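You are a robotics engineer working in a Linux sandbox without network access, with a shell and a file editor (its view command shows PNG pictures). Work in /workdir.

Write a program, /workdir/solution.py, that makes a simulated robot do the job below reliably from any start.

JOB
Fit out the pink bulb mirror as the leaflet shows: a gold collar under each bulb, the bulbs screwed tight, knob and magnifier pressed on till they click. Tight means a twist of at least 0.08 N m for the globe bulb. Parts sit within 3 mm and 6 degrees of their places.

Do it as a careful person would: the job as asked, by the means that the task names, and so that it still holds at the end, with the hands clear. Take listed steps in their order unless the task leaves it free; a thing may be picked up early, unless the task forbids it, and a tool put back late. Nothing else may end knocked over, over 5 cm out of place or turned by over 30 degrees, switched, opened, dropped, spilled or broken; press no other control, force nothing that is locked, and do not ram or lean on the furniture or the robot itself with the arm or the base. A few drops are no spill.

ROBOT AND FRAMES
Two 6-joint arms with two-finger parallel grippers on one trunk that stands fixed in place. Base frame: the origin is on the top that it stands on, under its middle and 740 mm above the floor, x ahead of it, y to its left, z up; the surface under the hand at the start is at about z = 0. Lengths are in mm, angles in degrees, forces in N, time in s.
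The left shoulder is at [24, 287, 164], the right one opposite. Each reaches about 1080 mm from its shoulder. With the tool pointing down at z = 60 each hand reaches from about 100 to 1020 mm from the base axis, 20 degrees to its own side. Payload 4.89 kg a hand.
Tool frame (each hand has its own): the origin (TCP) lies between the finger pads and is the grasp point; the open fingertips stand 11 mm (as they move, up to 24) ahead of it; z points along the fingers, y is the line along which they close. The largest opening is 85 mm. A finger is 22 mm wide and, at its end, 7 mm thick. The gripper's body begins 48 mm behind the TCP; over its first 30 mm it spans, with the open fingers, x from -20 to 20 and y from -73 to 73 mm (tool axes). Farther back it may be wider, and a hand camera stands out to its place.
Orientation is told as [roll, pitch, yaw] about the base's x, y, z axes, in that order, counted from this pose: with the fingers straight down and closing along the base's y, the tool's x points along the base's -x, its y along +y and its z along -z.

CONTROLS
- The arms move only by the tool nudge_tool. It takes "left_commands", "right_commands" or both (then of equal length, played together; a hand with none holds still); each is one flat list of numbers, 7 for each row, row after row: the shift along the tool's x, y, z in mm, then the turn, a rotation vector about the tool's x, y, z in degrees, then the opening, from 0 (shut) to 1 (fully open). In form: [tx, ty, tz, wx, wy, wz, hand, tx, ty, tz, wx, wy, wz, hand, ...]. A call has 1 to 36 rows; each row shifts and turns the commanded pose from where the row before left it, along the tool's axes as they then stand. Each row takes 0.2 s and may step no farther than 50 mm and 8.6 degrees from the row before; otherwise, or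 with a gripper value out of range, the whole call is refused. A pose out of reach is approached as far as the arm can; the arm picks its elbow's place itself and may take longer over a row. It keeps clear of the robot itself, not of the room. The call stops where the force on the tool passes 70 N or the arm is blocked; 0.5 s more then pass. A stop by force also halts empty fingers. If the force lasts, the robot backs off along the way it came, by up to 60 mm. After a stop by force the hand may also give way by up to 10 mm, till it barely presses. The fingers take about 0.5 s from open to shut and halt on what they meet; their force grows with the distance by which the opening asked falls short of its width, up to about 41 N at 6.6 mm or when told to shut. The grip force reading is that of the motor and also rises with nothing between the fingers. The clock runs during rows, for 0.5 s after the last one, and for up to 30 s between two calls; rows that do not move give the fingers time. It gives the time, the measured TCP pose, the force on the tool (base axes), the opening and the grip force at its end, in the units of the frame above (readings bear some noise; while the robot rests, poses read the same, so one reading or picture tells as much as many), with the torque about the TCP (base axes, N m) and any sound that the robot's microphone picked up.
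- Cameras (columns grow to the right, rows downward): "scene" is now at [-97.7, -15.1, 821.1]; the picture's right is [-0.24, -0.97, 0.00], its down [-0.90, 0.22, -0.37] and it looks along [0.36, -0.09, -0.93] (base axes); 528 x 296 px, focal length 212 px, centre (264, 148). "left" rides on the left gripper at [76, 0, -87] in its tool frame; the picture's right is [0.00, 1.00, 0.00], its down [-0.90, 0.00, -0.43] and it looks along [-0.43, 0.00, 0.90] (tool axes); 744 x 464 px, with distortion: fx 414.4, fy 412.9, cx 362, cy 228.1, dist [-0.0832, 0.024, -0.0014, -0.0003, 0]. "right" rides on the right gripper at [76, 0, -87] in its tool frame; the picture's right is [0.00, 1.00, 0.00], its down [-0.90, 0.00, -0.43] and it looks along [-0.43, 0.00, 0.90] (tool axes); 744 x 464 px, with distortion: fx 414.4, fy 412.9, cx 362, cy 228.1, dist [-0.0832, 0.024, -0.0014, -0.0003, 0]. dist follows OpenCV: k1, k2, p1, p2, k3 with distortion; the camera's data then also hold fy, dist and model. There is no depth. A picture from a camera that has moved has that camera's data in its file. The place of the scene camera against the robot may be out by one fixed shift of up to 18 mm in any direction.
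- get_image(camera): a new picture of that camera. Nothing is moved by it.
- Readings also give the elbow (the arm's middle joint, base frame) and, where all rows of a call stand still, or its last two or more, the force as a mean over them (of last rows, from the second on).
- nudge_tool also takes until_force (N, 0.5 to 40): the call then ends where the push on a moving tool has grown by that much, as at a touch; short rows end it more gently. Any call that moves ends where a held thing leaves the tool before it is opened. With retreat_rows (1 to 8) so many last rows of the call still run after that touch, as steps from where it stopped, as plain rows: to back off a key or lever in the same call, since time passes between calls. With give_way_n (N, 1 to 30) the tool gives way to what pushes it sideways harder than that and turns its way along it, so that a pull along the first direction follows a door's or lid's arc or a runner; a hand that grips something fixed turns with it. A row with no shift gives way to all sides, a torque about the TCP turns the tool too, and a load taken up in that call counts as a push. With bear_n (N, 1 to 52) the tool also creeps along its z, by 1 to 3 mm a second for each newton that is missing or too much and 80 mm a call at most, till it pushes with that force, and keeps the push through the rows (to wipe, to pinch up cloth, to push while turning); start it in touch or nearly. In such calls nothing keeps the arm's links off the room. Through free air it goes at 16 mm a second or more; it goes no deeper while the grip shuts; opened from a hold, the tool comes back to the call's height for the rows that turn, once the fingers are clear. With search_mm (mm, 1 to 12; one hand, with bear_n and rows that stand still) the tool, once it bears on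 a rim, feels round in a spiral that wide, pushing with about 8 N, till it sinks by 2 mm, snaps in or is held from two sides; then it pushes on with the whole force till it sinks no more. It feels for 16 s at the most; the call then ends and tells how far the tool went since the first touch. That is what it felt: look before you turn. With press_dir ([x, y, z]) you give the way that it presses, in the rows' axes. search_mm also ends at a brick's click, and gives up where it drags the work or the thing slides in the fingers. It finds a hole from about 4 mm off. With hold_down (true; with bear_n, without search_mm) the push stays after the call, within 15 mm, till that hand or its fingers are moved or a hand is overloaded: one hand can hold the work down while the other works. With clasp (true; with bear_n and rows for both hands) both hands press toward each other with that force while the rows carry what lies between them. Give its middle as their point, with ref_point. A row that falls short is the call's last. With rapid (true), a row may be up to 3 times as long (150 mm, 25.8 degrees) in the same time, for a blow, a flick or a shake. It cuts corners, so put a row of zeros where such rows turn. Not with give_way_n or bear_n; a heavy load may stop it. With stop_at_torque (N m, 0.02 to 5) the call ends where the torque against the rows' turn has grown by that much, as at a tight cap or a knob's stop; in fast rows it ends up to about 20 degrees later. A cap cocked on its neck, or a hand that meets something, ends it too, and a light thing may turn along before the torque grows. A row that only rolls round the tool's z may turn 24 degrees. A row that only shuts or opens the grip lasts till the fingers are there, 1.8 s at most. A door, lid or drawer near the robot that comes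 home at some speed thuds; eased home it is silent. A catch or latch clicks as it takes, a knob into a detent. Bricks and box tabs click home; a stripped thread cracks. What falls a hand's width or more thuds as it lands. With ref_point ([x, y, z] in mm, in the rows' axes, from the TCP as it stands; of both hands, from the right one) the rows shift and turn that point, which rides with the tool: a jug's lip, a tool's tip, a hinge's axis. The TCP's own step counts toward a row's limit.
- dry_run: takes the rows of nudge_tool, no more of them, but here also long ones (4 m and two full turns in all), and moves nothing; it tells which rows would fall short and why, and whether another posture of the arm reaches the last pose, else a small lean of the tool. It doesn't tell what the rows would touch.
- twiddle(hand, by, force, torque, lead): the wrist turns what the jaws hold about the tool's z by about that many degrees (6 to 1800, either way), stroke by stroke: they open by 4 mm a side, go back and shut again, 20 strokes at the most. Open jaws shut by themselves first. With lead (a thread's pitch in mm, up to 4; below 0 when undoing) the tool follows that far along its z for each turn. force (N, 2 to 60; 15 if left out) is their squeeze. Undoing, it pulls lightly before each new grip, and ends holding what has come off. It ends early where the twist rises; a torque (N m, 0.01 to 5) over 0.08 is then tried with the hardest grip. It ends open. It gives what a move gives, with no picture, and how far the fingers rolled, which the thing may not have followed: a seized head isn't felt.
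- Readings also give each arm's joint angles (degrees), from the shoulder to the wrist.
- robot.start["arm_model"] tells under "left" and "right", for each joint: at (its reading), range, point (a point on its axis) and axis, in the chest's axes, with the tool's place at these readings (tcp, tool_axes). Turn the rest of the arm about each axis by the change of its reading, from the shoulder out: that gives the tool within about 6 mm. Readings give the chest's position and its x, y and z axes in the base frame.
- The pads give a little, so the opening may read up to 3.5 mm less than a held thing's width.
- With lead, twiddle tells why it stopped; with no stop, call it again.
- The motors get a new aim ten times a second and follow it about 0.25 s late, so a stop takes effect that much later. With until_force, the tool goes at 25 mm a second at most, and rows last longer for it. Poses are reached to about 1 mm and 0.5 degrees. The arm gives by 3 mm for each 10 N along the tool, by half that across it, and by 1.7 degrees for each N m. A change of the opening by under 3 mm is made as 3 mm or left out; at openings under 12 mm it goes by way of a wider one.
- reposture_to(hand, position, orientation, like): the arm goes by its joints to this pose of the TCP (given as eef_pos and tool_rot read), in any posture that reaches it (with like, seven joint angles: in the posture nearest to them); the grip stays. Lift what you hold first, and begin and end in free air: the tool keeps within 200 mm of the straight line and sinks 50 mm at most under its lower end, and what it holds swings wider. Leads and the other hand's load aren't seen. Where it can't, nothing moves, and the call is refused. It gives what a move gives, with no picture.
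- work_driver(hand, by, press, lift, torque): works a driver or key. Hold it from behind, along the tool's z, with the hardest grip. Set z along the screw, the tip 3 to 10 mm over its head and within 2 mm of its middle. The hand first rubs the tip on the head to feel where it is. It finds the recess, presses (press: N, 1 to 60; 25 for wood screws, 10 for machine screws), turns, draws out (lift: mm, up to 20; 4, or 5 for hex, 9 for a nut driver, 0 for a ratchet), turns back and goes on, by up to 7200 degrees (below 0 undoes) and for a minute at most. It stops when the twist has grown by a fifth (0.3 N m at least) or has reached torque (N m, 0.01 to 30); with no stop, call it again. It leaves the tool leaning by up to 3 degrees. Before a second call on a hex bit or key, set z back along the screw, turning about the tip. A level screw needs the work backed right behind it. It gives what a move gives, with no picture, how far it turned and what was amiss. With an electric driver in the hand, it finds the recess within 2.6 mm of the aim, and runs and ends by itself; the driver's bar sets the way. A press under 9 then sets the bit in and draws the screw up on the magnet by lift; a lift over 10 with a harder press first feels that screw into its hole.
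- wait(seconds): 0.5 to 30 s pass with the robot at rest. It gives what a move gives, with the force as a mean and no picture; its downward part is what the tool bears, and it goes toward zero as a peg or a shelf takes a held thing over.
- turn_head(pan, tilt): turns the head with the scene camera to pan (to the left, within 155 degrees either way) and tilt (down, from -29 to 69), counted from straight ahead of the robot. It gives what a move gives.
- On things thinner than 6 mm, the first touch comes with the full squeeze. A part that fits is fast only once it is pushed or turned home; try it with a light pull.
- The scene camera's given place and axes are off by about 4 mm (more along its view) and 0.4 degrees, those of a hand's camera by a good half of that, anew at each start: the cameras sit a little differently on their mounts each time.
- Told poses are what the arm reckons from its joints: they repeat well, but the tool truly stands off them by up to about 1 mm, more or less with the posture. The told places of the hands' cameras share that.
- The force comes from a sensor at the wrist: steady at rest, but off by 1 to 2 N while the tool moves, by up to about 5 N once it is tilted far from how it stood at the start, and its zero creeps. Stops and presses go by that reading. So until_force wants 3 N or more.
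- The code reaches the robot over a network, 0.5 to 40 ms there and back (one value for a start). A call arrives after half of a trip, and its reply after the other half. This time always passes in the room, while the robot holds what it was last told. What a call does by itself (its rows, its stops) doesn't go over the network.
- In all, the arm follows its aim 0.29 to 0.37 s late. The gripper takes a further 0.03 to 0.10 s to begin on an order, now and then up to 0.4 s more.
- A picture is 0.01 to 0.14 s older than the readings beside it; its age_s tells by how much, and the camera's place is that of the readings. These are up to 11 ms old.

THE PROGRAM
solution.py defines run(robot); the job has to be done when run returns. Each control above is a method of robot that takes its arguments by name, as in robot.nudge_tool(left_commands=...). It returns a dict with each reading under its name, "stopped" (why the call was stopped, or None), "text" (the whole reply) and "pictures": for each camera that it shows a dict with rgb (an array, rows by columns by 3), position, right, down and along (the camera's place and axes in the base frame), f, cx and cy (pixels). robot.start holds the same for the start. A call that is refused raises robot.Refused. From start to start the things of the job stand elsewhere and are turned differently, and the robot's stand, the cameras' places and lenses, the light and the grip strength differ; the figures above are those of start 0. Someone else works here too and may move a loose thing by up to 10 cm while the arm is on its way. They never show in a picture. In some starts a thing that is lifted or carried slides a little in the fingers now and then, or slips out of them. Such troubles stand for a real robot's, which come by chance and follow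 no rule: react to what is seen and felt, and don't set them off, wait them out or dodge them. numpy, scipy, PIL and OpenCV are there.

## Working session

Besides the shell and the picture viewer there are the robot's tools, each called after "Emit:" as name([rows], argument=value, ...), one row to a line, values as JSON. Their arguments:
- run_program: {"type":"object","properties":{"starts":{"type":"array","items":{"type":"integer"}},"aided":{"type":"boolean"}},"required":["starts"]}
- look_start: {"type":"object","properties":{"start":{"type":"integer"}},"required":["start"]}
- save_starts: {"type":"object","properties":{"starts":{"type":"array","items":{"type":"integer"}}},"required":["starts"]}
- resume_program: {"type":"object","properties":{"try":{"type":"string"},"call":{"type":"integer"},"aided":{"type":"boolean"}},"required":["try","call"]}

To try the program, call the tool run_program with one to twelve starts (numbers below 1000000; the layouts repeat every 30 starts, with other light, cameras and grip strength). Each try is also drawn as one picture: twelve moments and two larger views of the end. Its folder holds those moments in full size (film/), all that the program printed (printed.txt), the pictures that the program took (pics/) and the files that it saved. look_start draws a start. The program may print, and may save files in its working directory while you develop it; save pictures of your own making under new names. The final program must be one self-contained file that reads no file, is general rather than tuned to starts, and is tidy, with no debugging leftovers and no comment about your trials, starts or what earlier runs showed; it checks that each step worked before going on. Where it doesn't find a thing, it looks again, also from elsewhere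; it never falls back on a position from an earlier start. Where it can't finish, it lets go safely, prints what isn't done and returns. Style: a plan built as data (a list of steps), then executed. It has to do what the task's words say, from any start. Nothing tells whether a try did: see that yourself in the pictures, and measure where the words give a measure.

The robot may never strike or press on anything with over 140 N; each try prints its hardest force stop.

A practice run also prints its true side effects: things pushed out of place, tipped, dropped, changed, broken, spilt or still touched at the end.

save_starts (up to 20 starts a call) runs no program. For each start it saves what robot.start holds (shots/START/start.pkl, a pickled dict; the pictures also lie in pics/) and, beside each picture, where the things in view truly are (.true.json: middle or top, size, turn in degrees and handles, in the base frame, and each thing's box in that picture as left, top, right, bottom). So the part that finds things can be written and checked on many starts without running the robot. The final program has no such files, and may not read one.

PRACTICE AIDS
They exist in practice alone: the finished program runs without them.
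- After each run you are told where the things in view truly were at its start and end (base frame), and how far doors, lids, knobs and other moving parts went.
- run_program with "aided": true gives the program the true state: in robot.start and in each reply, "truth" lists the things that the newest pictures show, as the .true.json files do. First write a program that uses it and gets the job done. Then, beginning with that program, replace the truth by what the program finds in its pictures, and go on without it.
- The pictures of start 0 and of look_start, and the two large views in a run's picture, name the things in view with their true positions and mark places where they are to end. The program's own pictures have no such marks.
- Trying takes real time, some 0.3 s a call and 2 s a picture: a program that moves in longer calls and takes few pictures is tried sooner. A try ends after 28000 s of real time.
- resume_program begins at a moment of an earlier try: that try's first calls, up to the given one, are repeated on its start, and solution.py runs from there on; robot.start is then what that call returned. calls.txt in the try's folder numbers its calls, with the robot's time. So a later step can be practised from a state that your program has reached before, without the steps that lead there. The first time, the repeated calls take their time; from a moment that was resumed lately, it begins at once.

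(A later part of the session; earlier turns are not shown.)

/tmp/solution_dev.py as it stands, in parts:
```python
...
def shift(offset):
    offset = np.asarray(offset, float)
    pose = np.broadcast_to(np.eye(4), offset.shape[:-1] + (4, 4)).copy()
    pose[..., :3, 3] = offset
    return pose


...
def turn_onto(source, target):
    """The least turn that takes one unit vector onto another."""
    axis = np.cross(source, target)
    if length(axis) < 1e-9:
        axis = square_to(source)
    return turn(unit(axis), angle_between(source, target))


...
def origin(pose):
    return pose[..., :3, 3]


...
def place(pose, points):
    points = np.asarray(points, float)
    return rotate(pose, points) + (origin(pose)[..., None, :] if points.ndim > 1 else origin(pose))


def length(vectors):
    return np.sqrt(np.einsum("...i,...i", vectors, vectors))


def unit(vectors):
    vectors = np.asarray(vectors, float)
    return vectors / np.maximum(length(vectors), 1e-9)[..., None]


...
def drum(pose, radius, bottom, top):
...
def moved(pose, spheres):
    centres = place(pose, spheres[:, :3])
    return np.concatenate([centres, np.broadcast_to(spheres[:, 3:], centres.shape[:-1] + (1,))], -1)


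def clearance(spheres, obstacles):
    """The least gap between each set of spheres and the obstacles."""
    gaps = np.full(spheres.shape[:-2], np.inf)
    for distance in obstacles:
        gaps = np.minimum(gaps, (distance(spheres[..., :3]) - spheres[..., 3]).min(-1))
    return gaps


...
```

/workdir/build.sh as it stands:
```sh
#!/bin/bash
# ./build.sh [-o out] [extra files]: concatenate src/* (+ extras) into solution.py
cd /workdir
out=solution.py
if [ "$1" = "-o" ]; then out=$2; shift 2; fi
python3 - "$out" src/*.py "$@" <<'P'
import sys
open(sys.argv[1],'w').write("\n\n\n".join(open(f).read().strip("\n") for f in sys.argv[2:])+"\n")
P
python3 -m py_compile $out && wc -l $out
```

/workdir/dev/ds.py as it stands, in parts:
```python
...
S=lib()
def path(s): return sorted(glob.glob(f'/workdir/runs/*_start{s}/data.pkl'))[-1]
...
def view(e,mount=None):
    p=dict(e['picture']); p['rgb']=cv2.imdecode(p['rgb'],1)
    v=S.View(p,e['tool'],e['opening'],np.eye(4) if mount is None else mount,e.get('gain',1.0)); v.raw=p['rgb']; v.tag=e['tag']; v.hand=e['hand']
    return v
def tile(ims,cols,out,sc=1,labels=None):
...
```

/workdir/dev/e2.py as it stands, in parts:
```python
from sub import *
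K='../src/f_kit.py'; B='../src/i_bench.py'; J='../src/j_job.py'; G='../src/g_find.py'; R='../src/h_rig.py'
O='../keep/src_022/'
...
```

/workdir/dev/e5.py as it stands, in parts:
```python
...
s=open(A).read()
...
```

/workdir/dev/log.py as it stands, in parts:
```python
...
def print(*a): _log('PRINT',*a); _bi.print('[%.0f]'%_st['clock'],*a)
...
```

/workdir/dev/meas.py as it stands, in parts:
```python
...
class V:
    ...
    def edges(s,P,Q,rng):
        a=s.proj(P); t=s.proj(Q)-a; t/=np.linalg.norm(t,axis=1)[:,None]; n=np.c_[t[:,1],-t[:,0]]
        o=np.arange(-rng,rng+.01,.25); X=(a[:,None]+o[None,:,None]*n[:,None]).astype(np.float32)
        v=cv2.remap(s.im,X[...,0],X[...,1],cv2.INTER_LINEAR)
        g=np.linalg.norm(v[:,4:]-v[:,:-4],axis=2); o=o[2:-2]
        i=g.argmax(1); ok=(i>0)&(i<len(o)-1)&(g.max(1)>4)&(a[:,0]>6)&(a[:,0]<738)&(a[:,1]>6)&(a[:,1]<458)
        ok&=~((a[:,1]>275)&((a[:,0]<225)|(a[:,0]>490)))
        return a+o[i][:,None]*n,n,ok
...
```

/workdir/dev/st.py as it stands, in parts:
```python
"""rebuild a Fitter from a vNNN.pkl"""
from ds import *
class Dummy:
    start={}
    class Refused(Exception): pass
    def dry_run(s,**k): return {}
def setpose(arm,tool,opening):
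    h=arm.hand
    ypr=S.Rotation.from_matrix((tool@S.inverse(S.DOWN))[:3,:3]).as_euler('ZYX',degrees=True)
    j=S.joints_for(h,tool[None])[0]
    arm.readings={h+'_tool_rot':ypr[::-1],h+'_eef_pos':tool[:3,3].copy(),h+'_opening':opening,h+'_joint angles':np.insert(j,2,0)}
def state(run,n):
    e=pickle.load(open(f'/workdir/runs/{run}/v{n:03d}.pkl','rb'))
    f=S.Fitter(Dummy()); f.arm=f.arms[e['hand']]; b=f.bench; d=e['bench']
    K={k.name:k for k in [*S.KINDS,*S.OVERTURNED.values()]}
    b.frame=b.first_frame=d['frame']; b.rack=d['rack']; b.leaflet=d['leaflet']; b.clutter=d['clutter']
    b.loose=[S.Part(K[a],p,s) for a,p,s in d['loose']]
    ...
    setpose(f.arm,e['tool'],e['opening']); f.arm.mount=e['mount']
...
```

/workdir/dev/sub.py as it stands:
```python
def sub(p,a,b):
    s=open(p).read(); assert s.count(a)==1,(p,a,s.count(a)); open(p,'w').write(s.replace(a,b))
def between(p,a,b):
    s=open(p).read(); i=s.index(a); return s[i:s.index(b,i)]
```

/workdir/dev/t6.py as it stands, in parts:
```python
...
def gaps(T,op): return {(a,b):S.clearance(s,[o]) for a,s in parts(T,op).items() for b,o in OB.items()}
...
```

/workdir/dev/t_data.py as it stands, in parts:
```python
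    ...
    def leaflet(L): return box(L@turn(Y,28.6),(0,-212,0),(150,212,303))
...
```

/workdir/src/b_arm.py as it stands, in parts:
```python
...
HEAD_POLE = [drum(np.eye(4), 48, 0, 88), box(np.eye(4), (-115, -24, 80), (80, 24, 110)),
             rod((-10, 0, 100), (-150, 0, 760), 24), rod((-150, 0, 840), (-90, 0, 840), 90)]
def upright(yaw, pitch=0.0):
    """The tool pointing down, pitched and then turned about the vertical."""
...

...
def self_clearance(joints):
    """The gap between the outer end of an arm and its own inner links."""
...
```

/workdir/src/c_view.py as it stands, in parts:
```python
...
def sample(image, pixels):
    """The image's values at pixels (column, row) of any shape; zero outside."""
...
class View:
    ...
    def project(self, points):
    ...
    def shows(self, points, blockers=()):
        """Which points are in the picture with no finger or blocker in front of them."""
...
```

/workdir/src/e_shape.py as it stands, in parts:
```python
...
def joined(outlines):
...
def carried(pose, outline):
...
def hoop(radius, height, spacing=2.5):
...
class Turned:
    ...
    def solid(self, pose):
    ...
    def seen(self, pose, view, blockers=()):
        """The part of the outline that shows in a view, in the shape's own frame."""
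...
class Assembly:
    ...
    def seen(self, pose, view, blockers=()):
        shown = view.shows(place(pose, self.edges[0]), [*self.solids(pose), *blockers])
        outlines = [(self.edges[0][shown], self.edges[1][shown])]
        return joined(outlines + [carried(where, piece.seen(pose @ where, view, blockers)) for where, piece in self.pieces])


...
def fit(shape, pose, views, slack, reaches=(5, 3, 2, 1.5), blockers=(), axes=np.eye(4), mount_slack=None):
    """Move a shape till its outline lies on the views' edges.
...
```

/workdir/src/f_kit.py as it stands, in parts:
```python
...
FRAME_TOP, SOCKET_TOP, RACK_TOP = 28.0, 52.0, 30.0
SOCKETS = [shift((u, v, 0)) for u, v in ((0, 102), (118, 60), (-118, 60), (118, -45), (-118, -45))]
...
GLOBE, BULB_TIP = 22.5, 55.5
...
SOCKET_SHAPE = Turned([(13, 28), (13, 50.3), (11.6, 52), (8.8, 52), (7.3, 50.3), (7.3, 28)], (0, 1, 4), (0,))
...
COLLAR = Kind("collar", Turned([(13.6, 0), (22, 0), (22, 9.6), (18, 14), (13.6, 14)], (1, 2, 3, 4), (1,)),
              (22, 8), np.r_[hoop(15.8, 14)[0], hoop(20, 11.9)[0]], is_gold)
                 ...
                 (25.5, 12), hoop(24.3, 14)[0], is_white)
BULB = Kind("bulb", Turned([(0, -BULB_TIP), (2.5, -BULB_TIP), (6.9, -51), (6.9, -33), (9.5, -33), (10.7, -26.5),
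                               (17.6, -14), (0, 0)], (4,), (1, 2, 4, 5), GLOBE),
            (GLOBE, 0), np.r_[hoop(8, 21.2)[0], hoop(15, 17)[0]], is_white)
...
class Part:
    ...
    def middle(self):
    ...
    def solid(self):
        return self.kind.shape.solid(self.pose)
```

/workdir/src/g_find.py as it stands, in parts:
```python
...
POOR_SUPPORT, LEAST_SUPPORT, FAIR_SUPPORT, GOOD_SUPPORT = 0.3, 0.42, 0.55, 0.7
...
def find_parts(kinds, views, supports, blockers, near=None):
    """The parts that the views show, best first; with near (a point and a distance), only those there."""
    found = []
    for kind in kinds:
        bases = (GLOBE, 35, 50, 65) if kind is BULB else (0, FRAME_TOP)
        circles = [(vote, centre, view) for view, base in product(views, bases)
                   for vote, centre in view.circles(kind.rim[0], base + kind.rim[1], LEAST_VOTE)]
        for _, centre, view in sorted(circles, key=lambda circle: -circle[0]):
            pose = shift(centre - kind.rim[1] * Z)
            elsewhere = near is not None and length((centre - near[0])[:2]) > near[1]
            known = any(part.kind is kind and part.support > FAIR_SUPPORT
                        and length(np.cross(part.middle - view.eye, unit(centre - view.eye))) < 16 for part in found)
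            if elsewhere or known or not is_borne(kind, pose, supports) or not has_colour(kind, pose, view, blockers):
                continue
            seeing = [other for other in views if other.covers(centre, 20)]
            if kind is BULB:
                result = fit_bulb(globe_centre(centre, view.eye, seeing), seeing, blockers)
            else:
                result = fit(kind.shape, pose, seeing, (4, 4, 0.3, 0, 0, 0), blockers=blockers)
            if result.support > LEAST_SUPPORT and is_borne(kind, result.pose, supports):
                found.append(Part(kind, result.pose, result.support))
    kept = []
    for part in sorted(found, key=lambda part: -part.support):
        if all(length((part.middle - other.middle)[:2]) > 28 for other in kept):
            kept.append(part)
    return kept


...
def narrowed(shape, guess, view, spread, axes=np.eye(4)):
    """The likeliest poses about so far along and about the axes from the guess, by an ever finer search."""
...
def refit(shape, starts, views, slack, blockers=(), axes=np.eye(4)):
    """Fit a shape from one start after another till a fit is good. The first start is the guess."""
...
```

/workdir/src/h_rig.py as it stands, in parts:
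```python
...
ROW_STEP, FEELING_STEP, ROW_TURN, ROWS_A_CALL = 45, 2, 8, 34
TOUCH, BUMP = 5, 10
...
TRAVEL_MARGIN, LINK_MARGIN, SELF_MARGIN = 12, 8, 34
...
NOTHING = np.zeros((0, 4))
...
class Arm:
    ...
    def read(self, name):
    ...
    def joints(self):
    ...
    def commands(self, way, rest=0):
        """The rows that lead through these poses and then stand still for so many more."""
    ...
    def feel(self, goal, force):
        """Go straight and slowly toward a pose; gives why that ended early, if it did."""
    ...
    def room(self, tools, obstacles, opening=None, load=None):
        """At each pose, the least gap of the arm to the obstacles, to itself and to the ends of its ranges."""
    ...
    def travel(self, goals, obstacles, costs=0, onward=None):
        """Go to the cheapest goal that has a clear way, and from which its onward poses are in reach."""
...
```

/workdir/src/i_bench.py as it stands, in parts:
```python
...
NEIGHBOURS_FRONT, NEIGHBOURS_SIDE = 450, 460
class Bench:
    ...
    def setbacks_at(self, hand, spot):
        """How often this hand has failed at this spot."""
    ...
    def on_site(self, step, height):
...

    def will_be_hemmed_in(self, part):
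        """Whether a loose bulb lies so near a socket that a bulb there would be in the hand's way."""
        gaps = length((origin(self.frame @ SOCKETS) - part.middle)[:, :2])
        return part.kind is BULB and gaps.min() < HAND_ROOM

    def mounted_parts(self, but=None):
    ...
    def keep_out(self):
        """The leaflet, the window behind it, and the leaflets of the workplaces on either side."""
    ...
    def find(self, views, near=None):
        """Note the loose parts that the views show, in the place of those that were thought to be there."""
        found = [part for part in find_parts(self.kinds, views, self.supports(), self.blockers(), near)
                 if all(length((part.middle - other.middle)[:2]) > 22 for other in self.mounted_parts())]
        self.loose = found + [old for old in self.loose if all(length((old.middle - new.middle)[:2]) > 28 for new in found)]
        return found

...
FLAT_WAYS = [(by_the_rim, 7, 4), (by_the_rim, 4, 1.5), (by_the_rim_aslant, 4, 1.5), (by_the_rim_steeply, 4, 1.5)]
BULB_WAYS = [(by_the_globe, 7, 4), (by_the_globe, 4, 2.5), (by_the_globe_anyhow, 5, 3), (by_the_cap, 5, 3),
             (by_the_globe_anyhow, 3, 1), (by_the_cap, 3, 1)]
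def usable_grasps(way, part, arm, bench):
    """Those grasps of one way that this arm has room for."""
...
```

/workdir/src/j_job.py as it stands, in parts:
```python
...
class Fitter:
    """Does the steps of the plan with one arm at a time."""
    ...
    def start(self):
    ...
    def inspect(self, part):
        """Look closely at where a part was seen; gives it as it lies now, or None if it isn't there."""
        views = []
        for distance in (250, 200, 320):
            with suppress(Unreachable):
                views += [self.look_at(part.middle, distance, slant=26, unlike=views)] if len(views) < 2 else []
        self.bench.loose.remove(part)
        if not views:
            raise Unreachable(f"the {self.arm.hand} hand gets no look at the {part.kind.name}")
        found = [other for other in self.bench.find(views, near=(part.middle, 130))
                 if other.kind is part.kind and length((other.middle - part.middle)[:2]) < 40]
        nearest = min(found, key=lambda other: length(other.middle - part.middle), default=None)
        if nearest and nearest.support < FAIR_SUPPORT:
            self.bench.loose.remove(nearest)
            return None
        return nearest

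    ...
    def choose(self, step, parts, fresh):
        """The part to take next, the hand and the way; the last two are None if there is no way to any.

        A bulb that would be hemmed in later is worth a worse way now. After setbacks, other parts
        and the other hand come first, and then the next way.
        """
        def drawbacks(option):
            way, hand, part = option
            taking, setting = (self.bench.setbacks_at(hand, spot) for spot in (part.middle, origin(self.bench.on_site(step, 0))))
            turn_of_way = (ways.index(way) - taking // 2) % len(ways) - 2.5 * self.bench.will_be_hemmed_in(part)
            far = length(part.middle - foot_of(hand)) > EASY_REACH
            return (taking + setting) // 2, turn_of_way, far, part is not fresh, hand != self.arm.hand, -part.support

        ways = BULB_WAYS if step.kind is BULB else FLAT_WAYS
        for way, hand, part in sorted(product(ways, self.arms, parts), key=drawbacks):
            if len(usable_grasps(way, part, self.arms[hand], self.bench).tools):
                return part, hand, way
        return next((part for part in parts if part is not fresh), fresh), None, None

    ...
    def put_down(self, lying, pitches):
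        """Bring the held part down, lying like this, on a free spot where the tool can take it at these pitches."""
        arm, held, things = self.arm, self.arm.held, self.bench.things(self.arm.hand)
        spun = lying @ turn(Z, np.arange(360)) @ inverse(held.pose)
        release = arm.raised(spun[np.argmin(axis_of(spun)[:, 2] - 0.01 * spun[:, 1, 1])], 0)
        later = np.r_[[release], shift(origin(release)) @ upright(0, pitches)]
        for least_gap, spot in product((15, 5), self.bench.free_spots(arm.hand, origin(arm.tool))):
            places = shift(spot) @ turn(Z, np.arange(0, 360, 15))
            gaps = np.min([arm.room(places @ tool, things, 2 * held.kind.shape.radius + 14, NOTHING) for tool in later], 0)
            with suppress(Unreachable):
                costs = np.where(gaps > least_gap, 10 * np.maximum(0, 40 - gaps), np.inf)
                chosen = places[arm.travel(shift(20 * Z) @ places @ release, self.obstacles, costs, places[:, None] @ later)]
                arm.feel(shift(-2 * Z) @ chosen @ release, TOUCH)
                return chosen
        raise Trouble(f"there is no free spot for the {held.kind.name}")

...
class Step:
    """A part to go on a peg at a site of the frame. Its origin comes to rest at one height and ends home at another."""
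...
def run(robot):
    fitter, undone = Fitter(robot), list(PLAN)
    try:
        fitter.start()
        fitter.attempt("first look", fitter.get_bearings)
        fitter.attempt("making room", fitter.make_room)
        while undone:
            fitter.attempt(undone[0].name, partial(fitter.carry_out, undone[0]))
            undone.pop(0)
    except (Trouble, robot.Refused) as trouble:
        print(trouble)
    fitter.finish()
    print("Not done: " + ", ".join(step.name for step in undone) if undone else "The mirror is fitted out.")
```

```bash
cd /workdir && cp -r src keep/src_038 && ./build.sh -o /tmp/s.py && awk 'length>120 {print FILENAME":"FNR": "length}' src/*.py | wc -l && awk 'length>120 {print FILENAME":"FNR":"length":"$0}' src/*.py; python3 -m pyflakes /tmp/s.py 2>&1 | head; python3 - <<'E'
import ast,re,collections
src=open('/tmp/s.py').read(); t=ast.parse(src)
names=collections.Counter(re.findall(r'[A-Za-z_]\w*',src))
defs=set()
for n in ast.walk(t):
    if isinstance(n,(ast.FunctionDef,ast.ClassDef)): defs.add(n.name)
    if isinstance(n,ast.Name) and isinstance(n.ctx,ast.Store): defs.add(n.id)
    if isinstance(n,ast.Attribute) and isinstance(n.ctx,ast.Store): defs.add(n.attr)
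    if isinstance(n,ast.alias): defs.add(n.asname or n.name)
print([d for d in defs if names[d]<2])
# unused locals
for f in ast.walk(t):
    if isinstance(f,ast.FunctionDef):
        st={n.id for n in ast.walk(f) if isinstance(n,ast.Name) and isinstance(n.ctx,ast.Store)}|{a.arg for a in f.args.args}
        ld={n.id for n in ast.walk(f) if isinstance(n,ast.Name) and isinstance(n.ctx,ast.Load)}
        u=st-ld-{'_','self'}
        if u: print(f.name,u)
E
```

```text
1836 /tmp/s.py
24
src/c_view.py:149:121:        votes = cv2.filter2D(np.float32(field.real), -1, ring.real) + cv2.filter2D(np.float32(field.imag), -1, ring.imag)
src/e_shape.py:42:122:        self.spheres = np.r_[[(*point, 0) for corner in self.profile for point in hoop(*corner, 9)[0]], [(0, 0, 0, ball)]]
src/e_shape.py:78:123:            outlines.append(carried(turn_onto(Z, unit(eye)), hoop(self.ball * np.sqrt(1 - share ** 2), self.ball * share)))
src/e_shape.py:101:124:        return joined(outlines + [carried(where, piece.seen(pose @ where, view, blockers)) for where, piece in self.pieces])
src/g_find.py:26:121:        scores += ((clearness * np.exp(-0.3 * offsets ** 2) - 0.3) * view.shows(points)).reshape(len(centres), -1).sum(1)
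src/g_find.py:63:123:    """Whether the table, or else one of the supports, is near enough to hold a part up there, and none is in its place."""
src/g_find.py:142:122:    result = refit(shape, [guess, *narrowed(shape, guess, view, spread, view.tool), *slid], [view], slack, axes=view.tool)
src/h_rig.py:102:127:        """Go straight up, as far as the reach allows; after a press the arm first gives back its bend, so it may end lower."""
src/h_rig.py:149:131:            gaps[able] = np.min([gaps[able], self_clearance(joints[able]) - SELF_MARGIN, clearance(links, obstacles) - LINK_MARGIN,
src/h_rig.py:194:125:        """The joints' stations between pairs of raised poses: direct, with sidesteps that keep a load low, and far round."""
src/h_rig.py:221:125:        stations = np.r_[way[np.unique(np.linspace(0, len(way) - 1, ROWS_A_CALL - len(onward)).round().astype(int))], onward]
src/h_rig.py:234:127:            costs += 500 * ((np.abs(goals[:, :3, 1] @ shunned[:3, 1]) > 0.85) & (length(origin(goals) - origin(shunned)) < 40))
src/i_bench.py:36:129:        return [drum(part.pose, GLOBE + 1, -52, GLOBE + 1) if part.kind is BULB else part.solid for part in self.mounted_parts()]
src/i_bench.py:51:121:        left, right = (max([NEIGHBOURS_SIDE] + [side * part.middle[1] + 110 for part in self.loose]) for side in (1, -1))
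src/i_bench.py:64:127:        return HEAD_POLE + self.keep_out() + rack + [part.solid for part in self.loose if origin(part.pose)[2] < FRAME_TOP - 1]
src/i_bench.py:73:124:        self.loose = found + [old for old in self.loose if all(length((old.middle - new.middle)[:2]) > 28 for new in found)]
src/j_job.py:6:129:SURVEY_SPOTS = np.array([(300, 0, 0), (300, 300, 0), (540, 300, 0), (540, -300, 0), (260, -300, 0), (90, -200, 0), (90, 150, 0)])
src/j_job.py:176:130:            if fit(step.peg, site, [view], (1, 1, 0, 0, 0, 0), blockers=others).support > max(FAIR_SUPPORT, result.support + 0.2):
src/j_job.py:220:129:            taking, setting = (self.bench.setbacks_at(hand, spot) for spot in (part.middle, origin(self.bench.on_site(step, 0))))
src/j_job.py:294:123:            gaps = np.min([arm.room(places @ tool, things, 2 * held.kind.shape.radius + 14, NOTHING) for tool in later], 0)
src/j_job.py:297:125:                chosen = places[arm.travel(shift(20 * Z) @ places @ release, self.obstacles, costs, places[:, None] @ later)]
src/j_job.py:386:128:        self.arm.travel(shift(50 * Z) @ tools, self.obstacles, np.where(gaps > 3, 30 * np.maximum(0, 25 - gaps), np.inf), tools)
src/j_job.py:514:133:    *(Step(f"collar {number}", COLLAR, socket, SOCKET_SHAPE, 28, 28, Fitter.check_seat) for number, socket in enumerate(SOCKETS, 1)),
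src/j_job.py:517:132:    *(Step(f"bulb {number}", BULB, socket, SOCKET_SHAPE, 93.5, 85, Fitter.screw_tight) for number, socket in enumerate(SOCKETS, 1)),
python3.13: No module named pyflakes
[]
```

```bash
cd /workdir/dev && cat > q7.py <<'E'
from st import *
ims=[];labs=[]
for run in ('038_start122','038_start126','038_start135','038_start149','037_start112','037_start101'):
    best=None
    for n in range(1,20):
        f,e=state(run,n)
        f2,_=state(run,20); L=f2.bench.leaflet@S.LEAFLET_LEAN
        v=view(e)
        y,z=np.meshgrid(np.linspace(210,-210,630),np.linspace(302,0,453))
        pts=S.place(L,np.stack([0*y,y,z],-1).reshape(-1,3)).reshape(y.shape+(3,))
        px=v.project(pts); cov=(S.sample(v.clear,px)>0).mean()
        if best is None or cov>best[0]: best=(cov,S.sample(v.raw,px))
    ims.append(best[1]); labs.append(run)
tile(ims,3,'/workdir/view/a.png',0.85,labs)
E
OMP_NUM_THREADS=1 python3 q7.py
```

```text
(no output)
```

View /workdir/view/a.png

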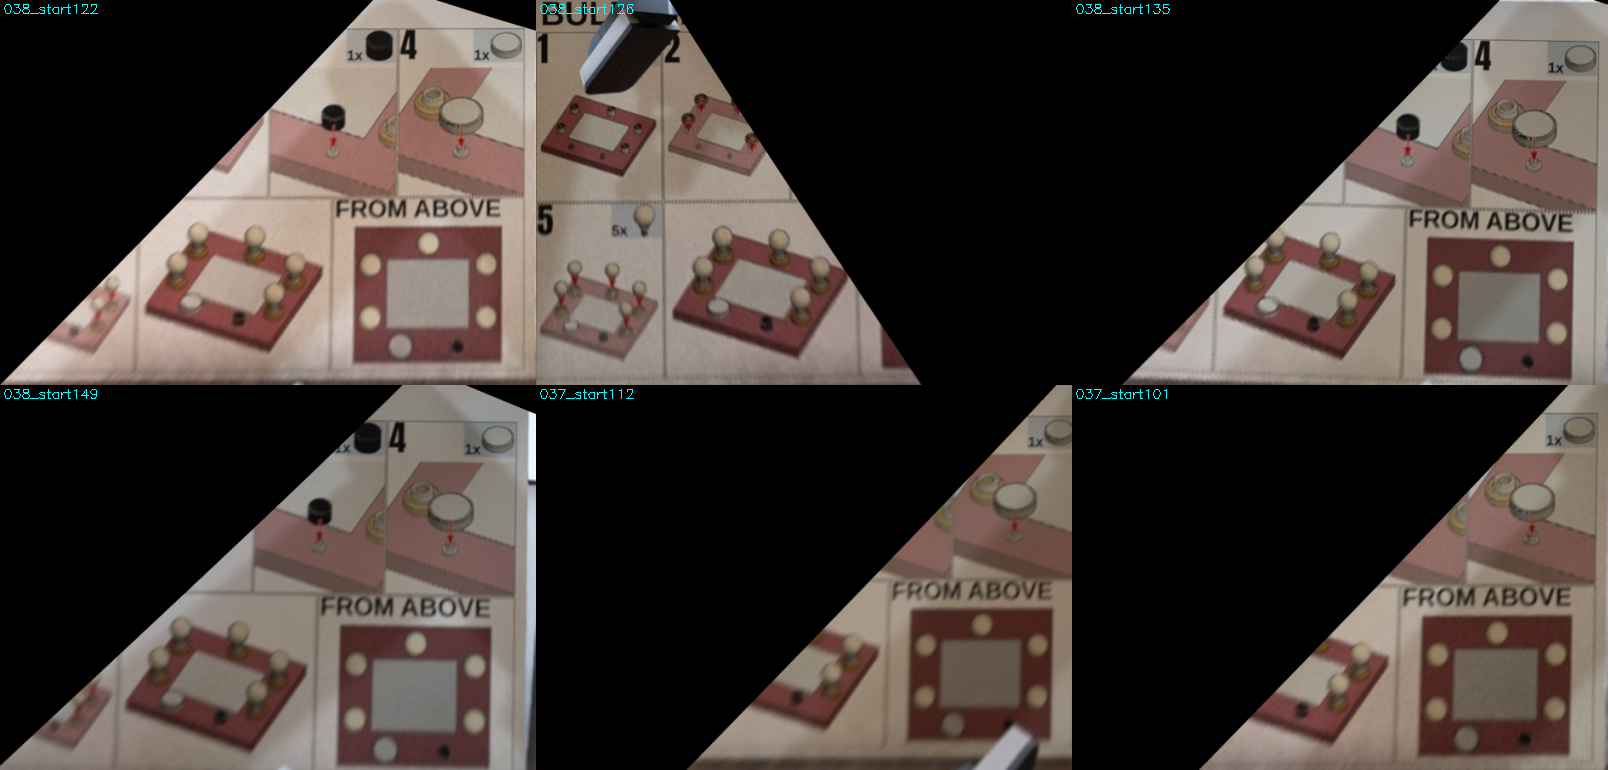

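```bash
cd /workdir && python3 - <<'E'
import sys; sys.path.insert(0,'dev')
from sub import *
sub('src/c_view.py','''        votes = cv2.filter2D(np.float32(field.real), -1, ring.real) + cv2.filter2D(np.float32(field.imag), -1, ring.imag)
''','''        votes = sum(cv2.filter2D(np.float32(half(field)), -1, half(ring)) for half in (np.real, np.imag))
''')
sub('src/e_shape.py','''        self.spheres = np.r_[[(*point, 0) for corner in self.profile for point in hoop(*corner, 9)[0]], [(0, 0, 0, ball)]]
''','''        surface = [(*point, 0) for corner in self.profile for point in hoop(*corner, 9)[0]]
        self.spheres = np.array(surface + [(0, 0, 0, ball)])
''')
sub('src/e_shape.py','''            outlines.append(carried(turn_onto(Z, unit(eye)), hoop(self.ball * np.sqrt(1 - share ** 2), self.ball * share)))
''','''            contour = hoop(self.ball * np.sqrt(1 - share ** 2), self.ball * share)
            outlines.append(carried(turn_onto(Z, unit(eye)), contour))
''')
sub('src/e_shape.py','''        outlines = [(self.edges[0][shown], self.edges[1][shown])]
        return joined(outlines + [carried(where, piece.seen(pose @ where, view, blockers)) for where, piece in self.pieces])
''','''        pieces = [carried(where, piece.seen(pose @ where, view, blockers)) for where, piece in self.pieces]
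        return joined([(self.edges[0][shown], self.edges[1][shown]), *pieces])
''')
sub('src/g_find.py','''        scores += ((clearness * np.exp(-0.3 * offsets ** 2) - 0.3) * view.shows(points)).reshape(len(centres), -1).sum(1)
''','''        agreement = (clearness * np.exp(-0.3 * offsets ** 2) - 0.3) * view.shows(points)
        scores += agreement.reshape(len(centres), -1).sum(1)
''')
sub('src/g_find.py','''    """Whether the table, or else one of the supports, is near enough to hold a part up there, and none is in its place."""
''','''    """Whether the table or one of the supports is near enough to hold a part up there, and none is in its place."""
''')
sub('src/g_find.py','''    result = refit(shape, [guess, *narrowed(shape, guess, view, spread, view.tool), *slid], [view], slack, axes=view.tool)
''','''    starts = [guess, *narrowed(shape, guess, view, spread, view.tool), *slid]
    result = refit(shape, starts, [view], slack, axes=view.tool)
''')
sub('src/h_rig.py','''        """Go straight up, as far as the reach allows; after a press the arm first gives back its bend, so it may end lower."""
''','''        """Go straight up as far as the reach allows. After a press it ends lower, by the arm's bend."""
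''')
sub('src/h_rig.py','''            gaps[able] = np.min([gaps[able], self_clearance(joints[able]) - SELF_MARGIN, clearance(links, obstacles) - LINK_MARGIN,
                                 clearance(moved(tools[able], spheres), obstacles)], 0)
''','''            gaps[able] = np.min([gaps[able], self_clearance(joints[able]) - SELF_MARGIN,
                                 clearance(links, obstacles) - LINK_MARGIN,
                                 clearance(moved(tools[able], spheres), obstacles)], 0)
''')
sub('src/h_rig.py','''        """The joints' stations between pairs of raised poses: direct, with sidesteps that keep a load low, and far round."""
''','''        """The joints' stations between raised poses: direct, with sidesteps that keep a load low, and far round."""
''')
sub('src/h_rig.py','''        stations = np.r_[way[np.unique(np.linspace(0, len(way) - 1, ROWS_A_CALL - len(onward)).round().astype(int))], onward]
        return f"{self.hand} hand would fall short" not in self.robot.dry_run(**self.commands(stations))
''','''        rows = np.unique(np.linspace(0, len(way) - 1, ROWS_A_CALL - len(onward)).round().astype(int))
        return f"{self.hand} hand would fall short" not in self.robot.dry_run(**self.commands(np.r_[way[rows], onward]))
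''')
sub('src/h_rig.py','''            costs += 500 * ((np.abs(goals[:, :3, 1] @ shunned[:3, 1]) > 0.85) & (length(origin(goals) - origin(shunned)) < 40))
''','''            turned_alike = np.abs(goals[:, :3, 1] @ shunned[:3, 1]) > 0.85
            costs += 500 * (turned_alike & (length(origin(goals) - origin(shunned)) < 40))
''')
sub('src/i_bench.py','''        return [drum(part.pose, GLOBE + 1, -52, GLOBE + 1) if part.kind is BULB else part.solid for part in self.mounted_parts()]
''','''        return [drum(part.pose, GLOBE + 1, -52, GLOBE + 1) if part.kind is BULB else part.solid
                for part in self.mounted_parts()]
''')
sub('src/i_bench.py','''        left, right = (max([NEIGHBOURS_SIDE] + [side * part.middle[1] + 110 for part in self.loose]) for side in (1, -1))
''','''        left, right = (max([NEIGHBOURS_SIDE] + [side * part.middle[1] + 110 for part in self.loose])
                       for side in (1, -1))
''')
sub('src/i_bench.py','''        return HEAD_POLE + self.keep_out() + rack + [part.solid for part in self.loose if origin(part.pose)[2] < FRAME_TOP - 1]
''','''        parts = [part.solid for part in self.loose if origin(part.pose)[2] < FRAME_TOP - 1]
        return HEAD_POLE + self.keep_out() + rack + parts
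''')
sub('src/i_bench.py','''                 if all(length((part.middle - other.middle)[:2]) > 22 for other in self.mounted_parts())]
        self.loose = found + [old for old in self.loose if all(length((old.middle - new.middle)[:2]) > 28 for new in found)]
''','''                 if part.is_apart(self.mounted_parts(), 22)]
        self.loose = found + [old for old in self.loose if old.is_apart(found)]
''')
sub('src/g_find.py','''        if all(length((part.middle - other.middle)[:2]) > 28 for other in kept):
''','''        if part.is_apart(kept):
''')
sub('src/f_kit.py','''        return self.kind.shape.solid(self.pose)''','''        return self.kind.shape.solid(self.pose)

    def is_apart(self, others, least=28):
        """Whether, seen from above, it is too far from the others to be one of them."""
        return all(length((self.middle - other.middle)[:2]) > least for other in others)''')
sub('src/j_job.py','''other.kind is part.kind and length((other.middle - part.middle)[:2]) < 40]''','''other.kind is part.kind and not other.is_apart([part], 40)]''')
sub('src/j_job.py','''SURVEY_SPOTS = np.array([(300, 0, 0), (300, 300, 0), (540, 300, 0), (540, -300, 0), (260, -300, 0), (90, -200, 0), (90, 150, 0)])
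''','''SURVEY_SPOTS = np.array([(300, 0, 0), (300, 300, 0), (540, 300, 0), (540, -300, 0), (260, -300, 0),
                         (90, -200, 0), (90, 150, 0)])
''')
sub('src/j_job.py','''            if fit(step.peg, site, [view], (1, 1, 0, 0, 0, 0), blockers=others).support > max(FAIR_SUPPORT, result.support + 0.2):
''','''            bare = fit(step.peg, site, [view], (1, 1, 0, 0, 0, 0), blockers=others)
            if bare.support > max(FAIR_SUPPORT, result.support + 0.2):
''')
sub('src/j_job.py','''            taking, setting = (self.bench.setbacks_at(hand, spot) for spot in (part.middle, origin(self.bench.on_site(step, 0))))
            turn_of_way = (ways.index(way) - taking // 2) % len(ways) - 2.5 * self.bench.will_be_hemmed_in(part)
''','''            taking, setting = bench.setbacks_at(hand, part.middle), bench.setbacks_at(hand, bench.spot(step))
            turn_of_way = (ways.index(way) - taking // 2) % len(ways) - 2.5 * bench.will_be_hemmed_in(part)
''')
sub('src/j_job.py','''        ways = BULB_WAYS if step.kind is BULB else FLAT_WAYS
        for way, hand, part in sorted(product(ways, self.arms, parts), key=drawbacks):
            if len(usable_grasps(way, part, self.arms[hand], self.bench).tools):
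''','''        bench, ways = self.bench, BULB_WAYS if step.kind is BULB else FLAT_WAYS
        for way, hand, part in sorted(product(ways, self.arms, parts), key=drawbacks):
            if len(usable_grasps(way, part, self.arms[hand], bench).tools):
''')
sub('src/i_bench.py','''    def will_be_hemmed_in(self, part):''','''    def spot(self, step, height=0):
        return origin(self.on_site(step, height))

    def will_be_hemmed_in(self, part):''')
sub('src/j_job.py','''            gaps = np.min([arm.room(places @ tool, things, 2 * held.kind.shape.radius + 14, NOTHING) for tool in later], 0)
            with suppress(Unreachable):
                costs = np.where(gaps > least_gap, 10 * np.maximum(0, 40 - gaps), np.inf)
                chosen = places[arm.travel(shift(20 * Z) @ places @ release, self.obstacles, costs, places[:, None] @ later)]
                arm.feel(shift(-2 * Z) @ chosen @ release, TOUCH)
                return chosen
''','''            gaps = np.min([arm.room(places @ tool, things, opening, NOTHING) for tool in later], 0)
            costs = np.where(gaps > least_gap, 10 * np.maximum(0, 40 - gaps), np.inf)
            with suppress(Unreachable):
                index = arm.travel(shift(20 * Z) @ places @ release, self.obstacles, costs, places[:, None] @ later)
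                arm.feel(shift(-2 * Z) @ places[index] @ release, TOUCH)
                return places[index]
''')
sub('src/j_job.py','''        later = np.r_[[release], shift(origin(release)) @ upright(0, pitches)]
''','''        later = np.r_[[release], shift(origin(release)) @ upright(0, pitches)]
        opening = 2 * held.kind.shape.radius + 14
''')
sub('src/j_job.py','''        self.arm.travel(shift(50 * Z) @ tools, self.obstacles, np.where(gaps > 3, 30 * np.maximum(0, 25 - gaps), np.inf), tools)
''','''        costs = np.where(gaps > 3, 30 * np.maximum(0, 25 - gaps), np.inf)
        self.arm.travel(shift(50 * Z) @ tools, self.obstacles, costs, tools)
''')
sub('src/j_job.py','''    *(Step(f"collar {number}", COLLAR, socket, SOCKET_SHAPE, 28, 28, Fitter.check_seat) for number, socket in enumerate(SOCKETS, 1)),
''','''    *(Step(f"collar {number}", COLLAR, socket, SOCKET_SHAPE, 28, 28, Fitter.check_seat)
      for number, socket in enumerate(SOCKETS, 1)),
''')
sub('src/j_job.py','''    *(Step(f"bulb {number}", BULB, socket, SOCKET_SHAPE, 93.5, 85, Fitter.screw_tight) for number, socket in enumerate(SOCKETS, 1)),
''','''    *(Step(f"bulb {number}", BULB, socket, SOCKET_SHAPE, 93.5, 85, Fitter.screw_tight)
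      for number, socket in enumerate(SOCKETS, 1)),
''')
sub('src/f_kit.py','''(10.7, -26.5),
                               (17.6, -14)''','''(10.7, -26.5),
                            (17.6, -14)''')
import re
s=open('src/j_job.py').read()
# origin(bench.on_site(step, h)) -> bench.spot(step, h)
def repl(s):
    out='';i=0
    for m in re.finditer(r'origin\(((?:self\.)?bench)\.on_site\(',s):
        if m.start()<i: continue
        j=m.end();d=1
        while d: d+={'(':1,')':-1}.get(s[j],0); j+=1
        if s[j]!=')': continue
        args=s[m.end():j-1]
        if args=='step, 0': args='step'
        out+=s[i:m.start()]+m.group(1)+'.spot('+args+')'; i=j+1
    return out+s[i:]
open('src/j_job.py','w').write(repl(s))
E
./build.sh -o /tmp/s.py; awk 'length>120 {print FILENAME":"FNR":"length":"$0}' src/*.py; grep -n "\.spot(\|on_site" src/j_job.py
```

```text
1858 /tmp/s.py
170:        site, others = bench.on_site(step, 0), bench.supports(but=step)
171:        shape, starts = step.kind.shape, around(bench.on_site(step, bench.mounted[step]), (0, 0, 10, 0, 0, 0))
222:            taking, setting = bench.setbacks_at(hand, part.middle), bench.setbacks_at(hand, bench.spot(step))
344:            tools, costs = self.placings(step, bench.on_site(step, step.rest) @ turn(Z, np.arange(0, 360, 10)))
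356:            peg = fit(step.peg, bench.on_site(step, 0), [view], (0.3, 0.3, 0, 0, 0, 0), (2, 1.5), bench.supports())
368:            self.bench.setbacks.append((arm.hand, self.bench.spot(step)))
397:        view = self.look_at(self.bench.spot(step, step.home + step.kind.rim[1]), 170, slant=26)
403:        self.over(bench.spot(step, step.rest + reach), 0)
406:        arm.settle(levelled(arm.tool, -Z, bench.spot(step, bench.mounted[step] + reach + 4)))
418:        self.over(bench.spot(step, step.home + GRIP_OVER_GLOBE), opening)
420:        goal = levelled(arm.tool, -Z, bench.spot(step, globe[2] + GRIP_OVER_GLOBE))
421:        pivot = bench.spot(step, step.rest - BULB_TIP + 8)
482:                if self.arm.has_dropped and length(origin(self.arm.tool - bench.on_site(step, 0))[:2]) < 50:
```

```bash
cd /workdir && grep -l CRASH runs/0[1-3]*/printed.txt | tr '\n' ' '; python3 - <<'E'
import sys; sys.path.insert(0,'dev')
from sub import *
sub('src/j_job.py','''    except (Trouble, robot.Refused) as trouble:
        print(trouble)
''','''    except Exception as trouble:  # Whatever the reason, the hand still has to let go safely.
        print(trouble)
''')
E
./build.sh && tail -32 solution.py
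```

```text
1858 solution.py
    home: float
    fasten: Callable

    @property
    def depth(self):
        """How far part and peg overlap at rest."""
        return self.peg.top - self.rest - self.kind.shape.profile[:, 1].min()


PLAN = [
    *(Step(f"collar {number}", COLLAR, socket, SOCKET_SHAPE, 28, 28, Fitter.check_seat)
      for number, socket in enumerate(SOCKETS, 1)),
    Step("knob", KNOB, SHAFT, SHAFT_SHAPE, 32.3, 31, Fitter.press_home),
    Step("magnifier", MAGNIFIER, STUD, STUD_SHAPE, 32.3, 31, Fitter.press_home),
    *(Step(f"bulb {number}", BULB, socket, SOCKET_SHAPE, 93.5, 85, Fitter.screw_tight)
      for number, socket in enumerate(SOCKETS, 1)),
]


def run(robot):
    fitter, undone = Fitter(robot), list(PLAN)
    try:
        fitter.start()
        fitter.attempt("first look", fitter.get_bearings)
        fitter.attempt("making room", fitter.make_room)
        while undone:
            fitter.attempt(undone[0].name, partial(fitter.carry_out, undone[0]))
            undone.pop(0)
    except Exception as trouble:  # Whatever the reason, the hand still has to let go safely.
        print(trouble)
    fitter.finish()
    print("Not done: " + ", ".join(step.name for step in undone) if undone else "The mirror is fitted out.")
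```

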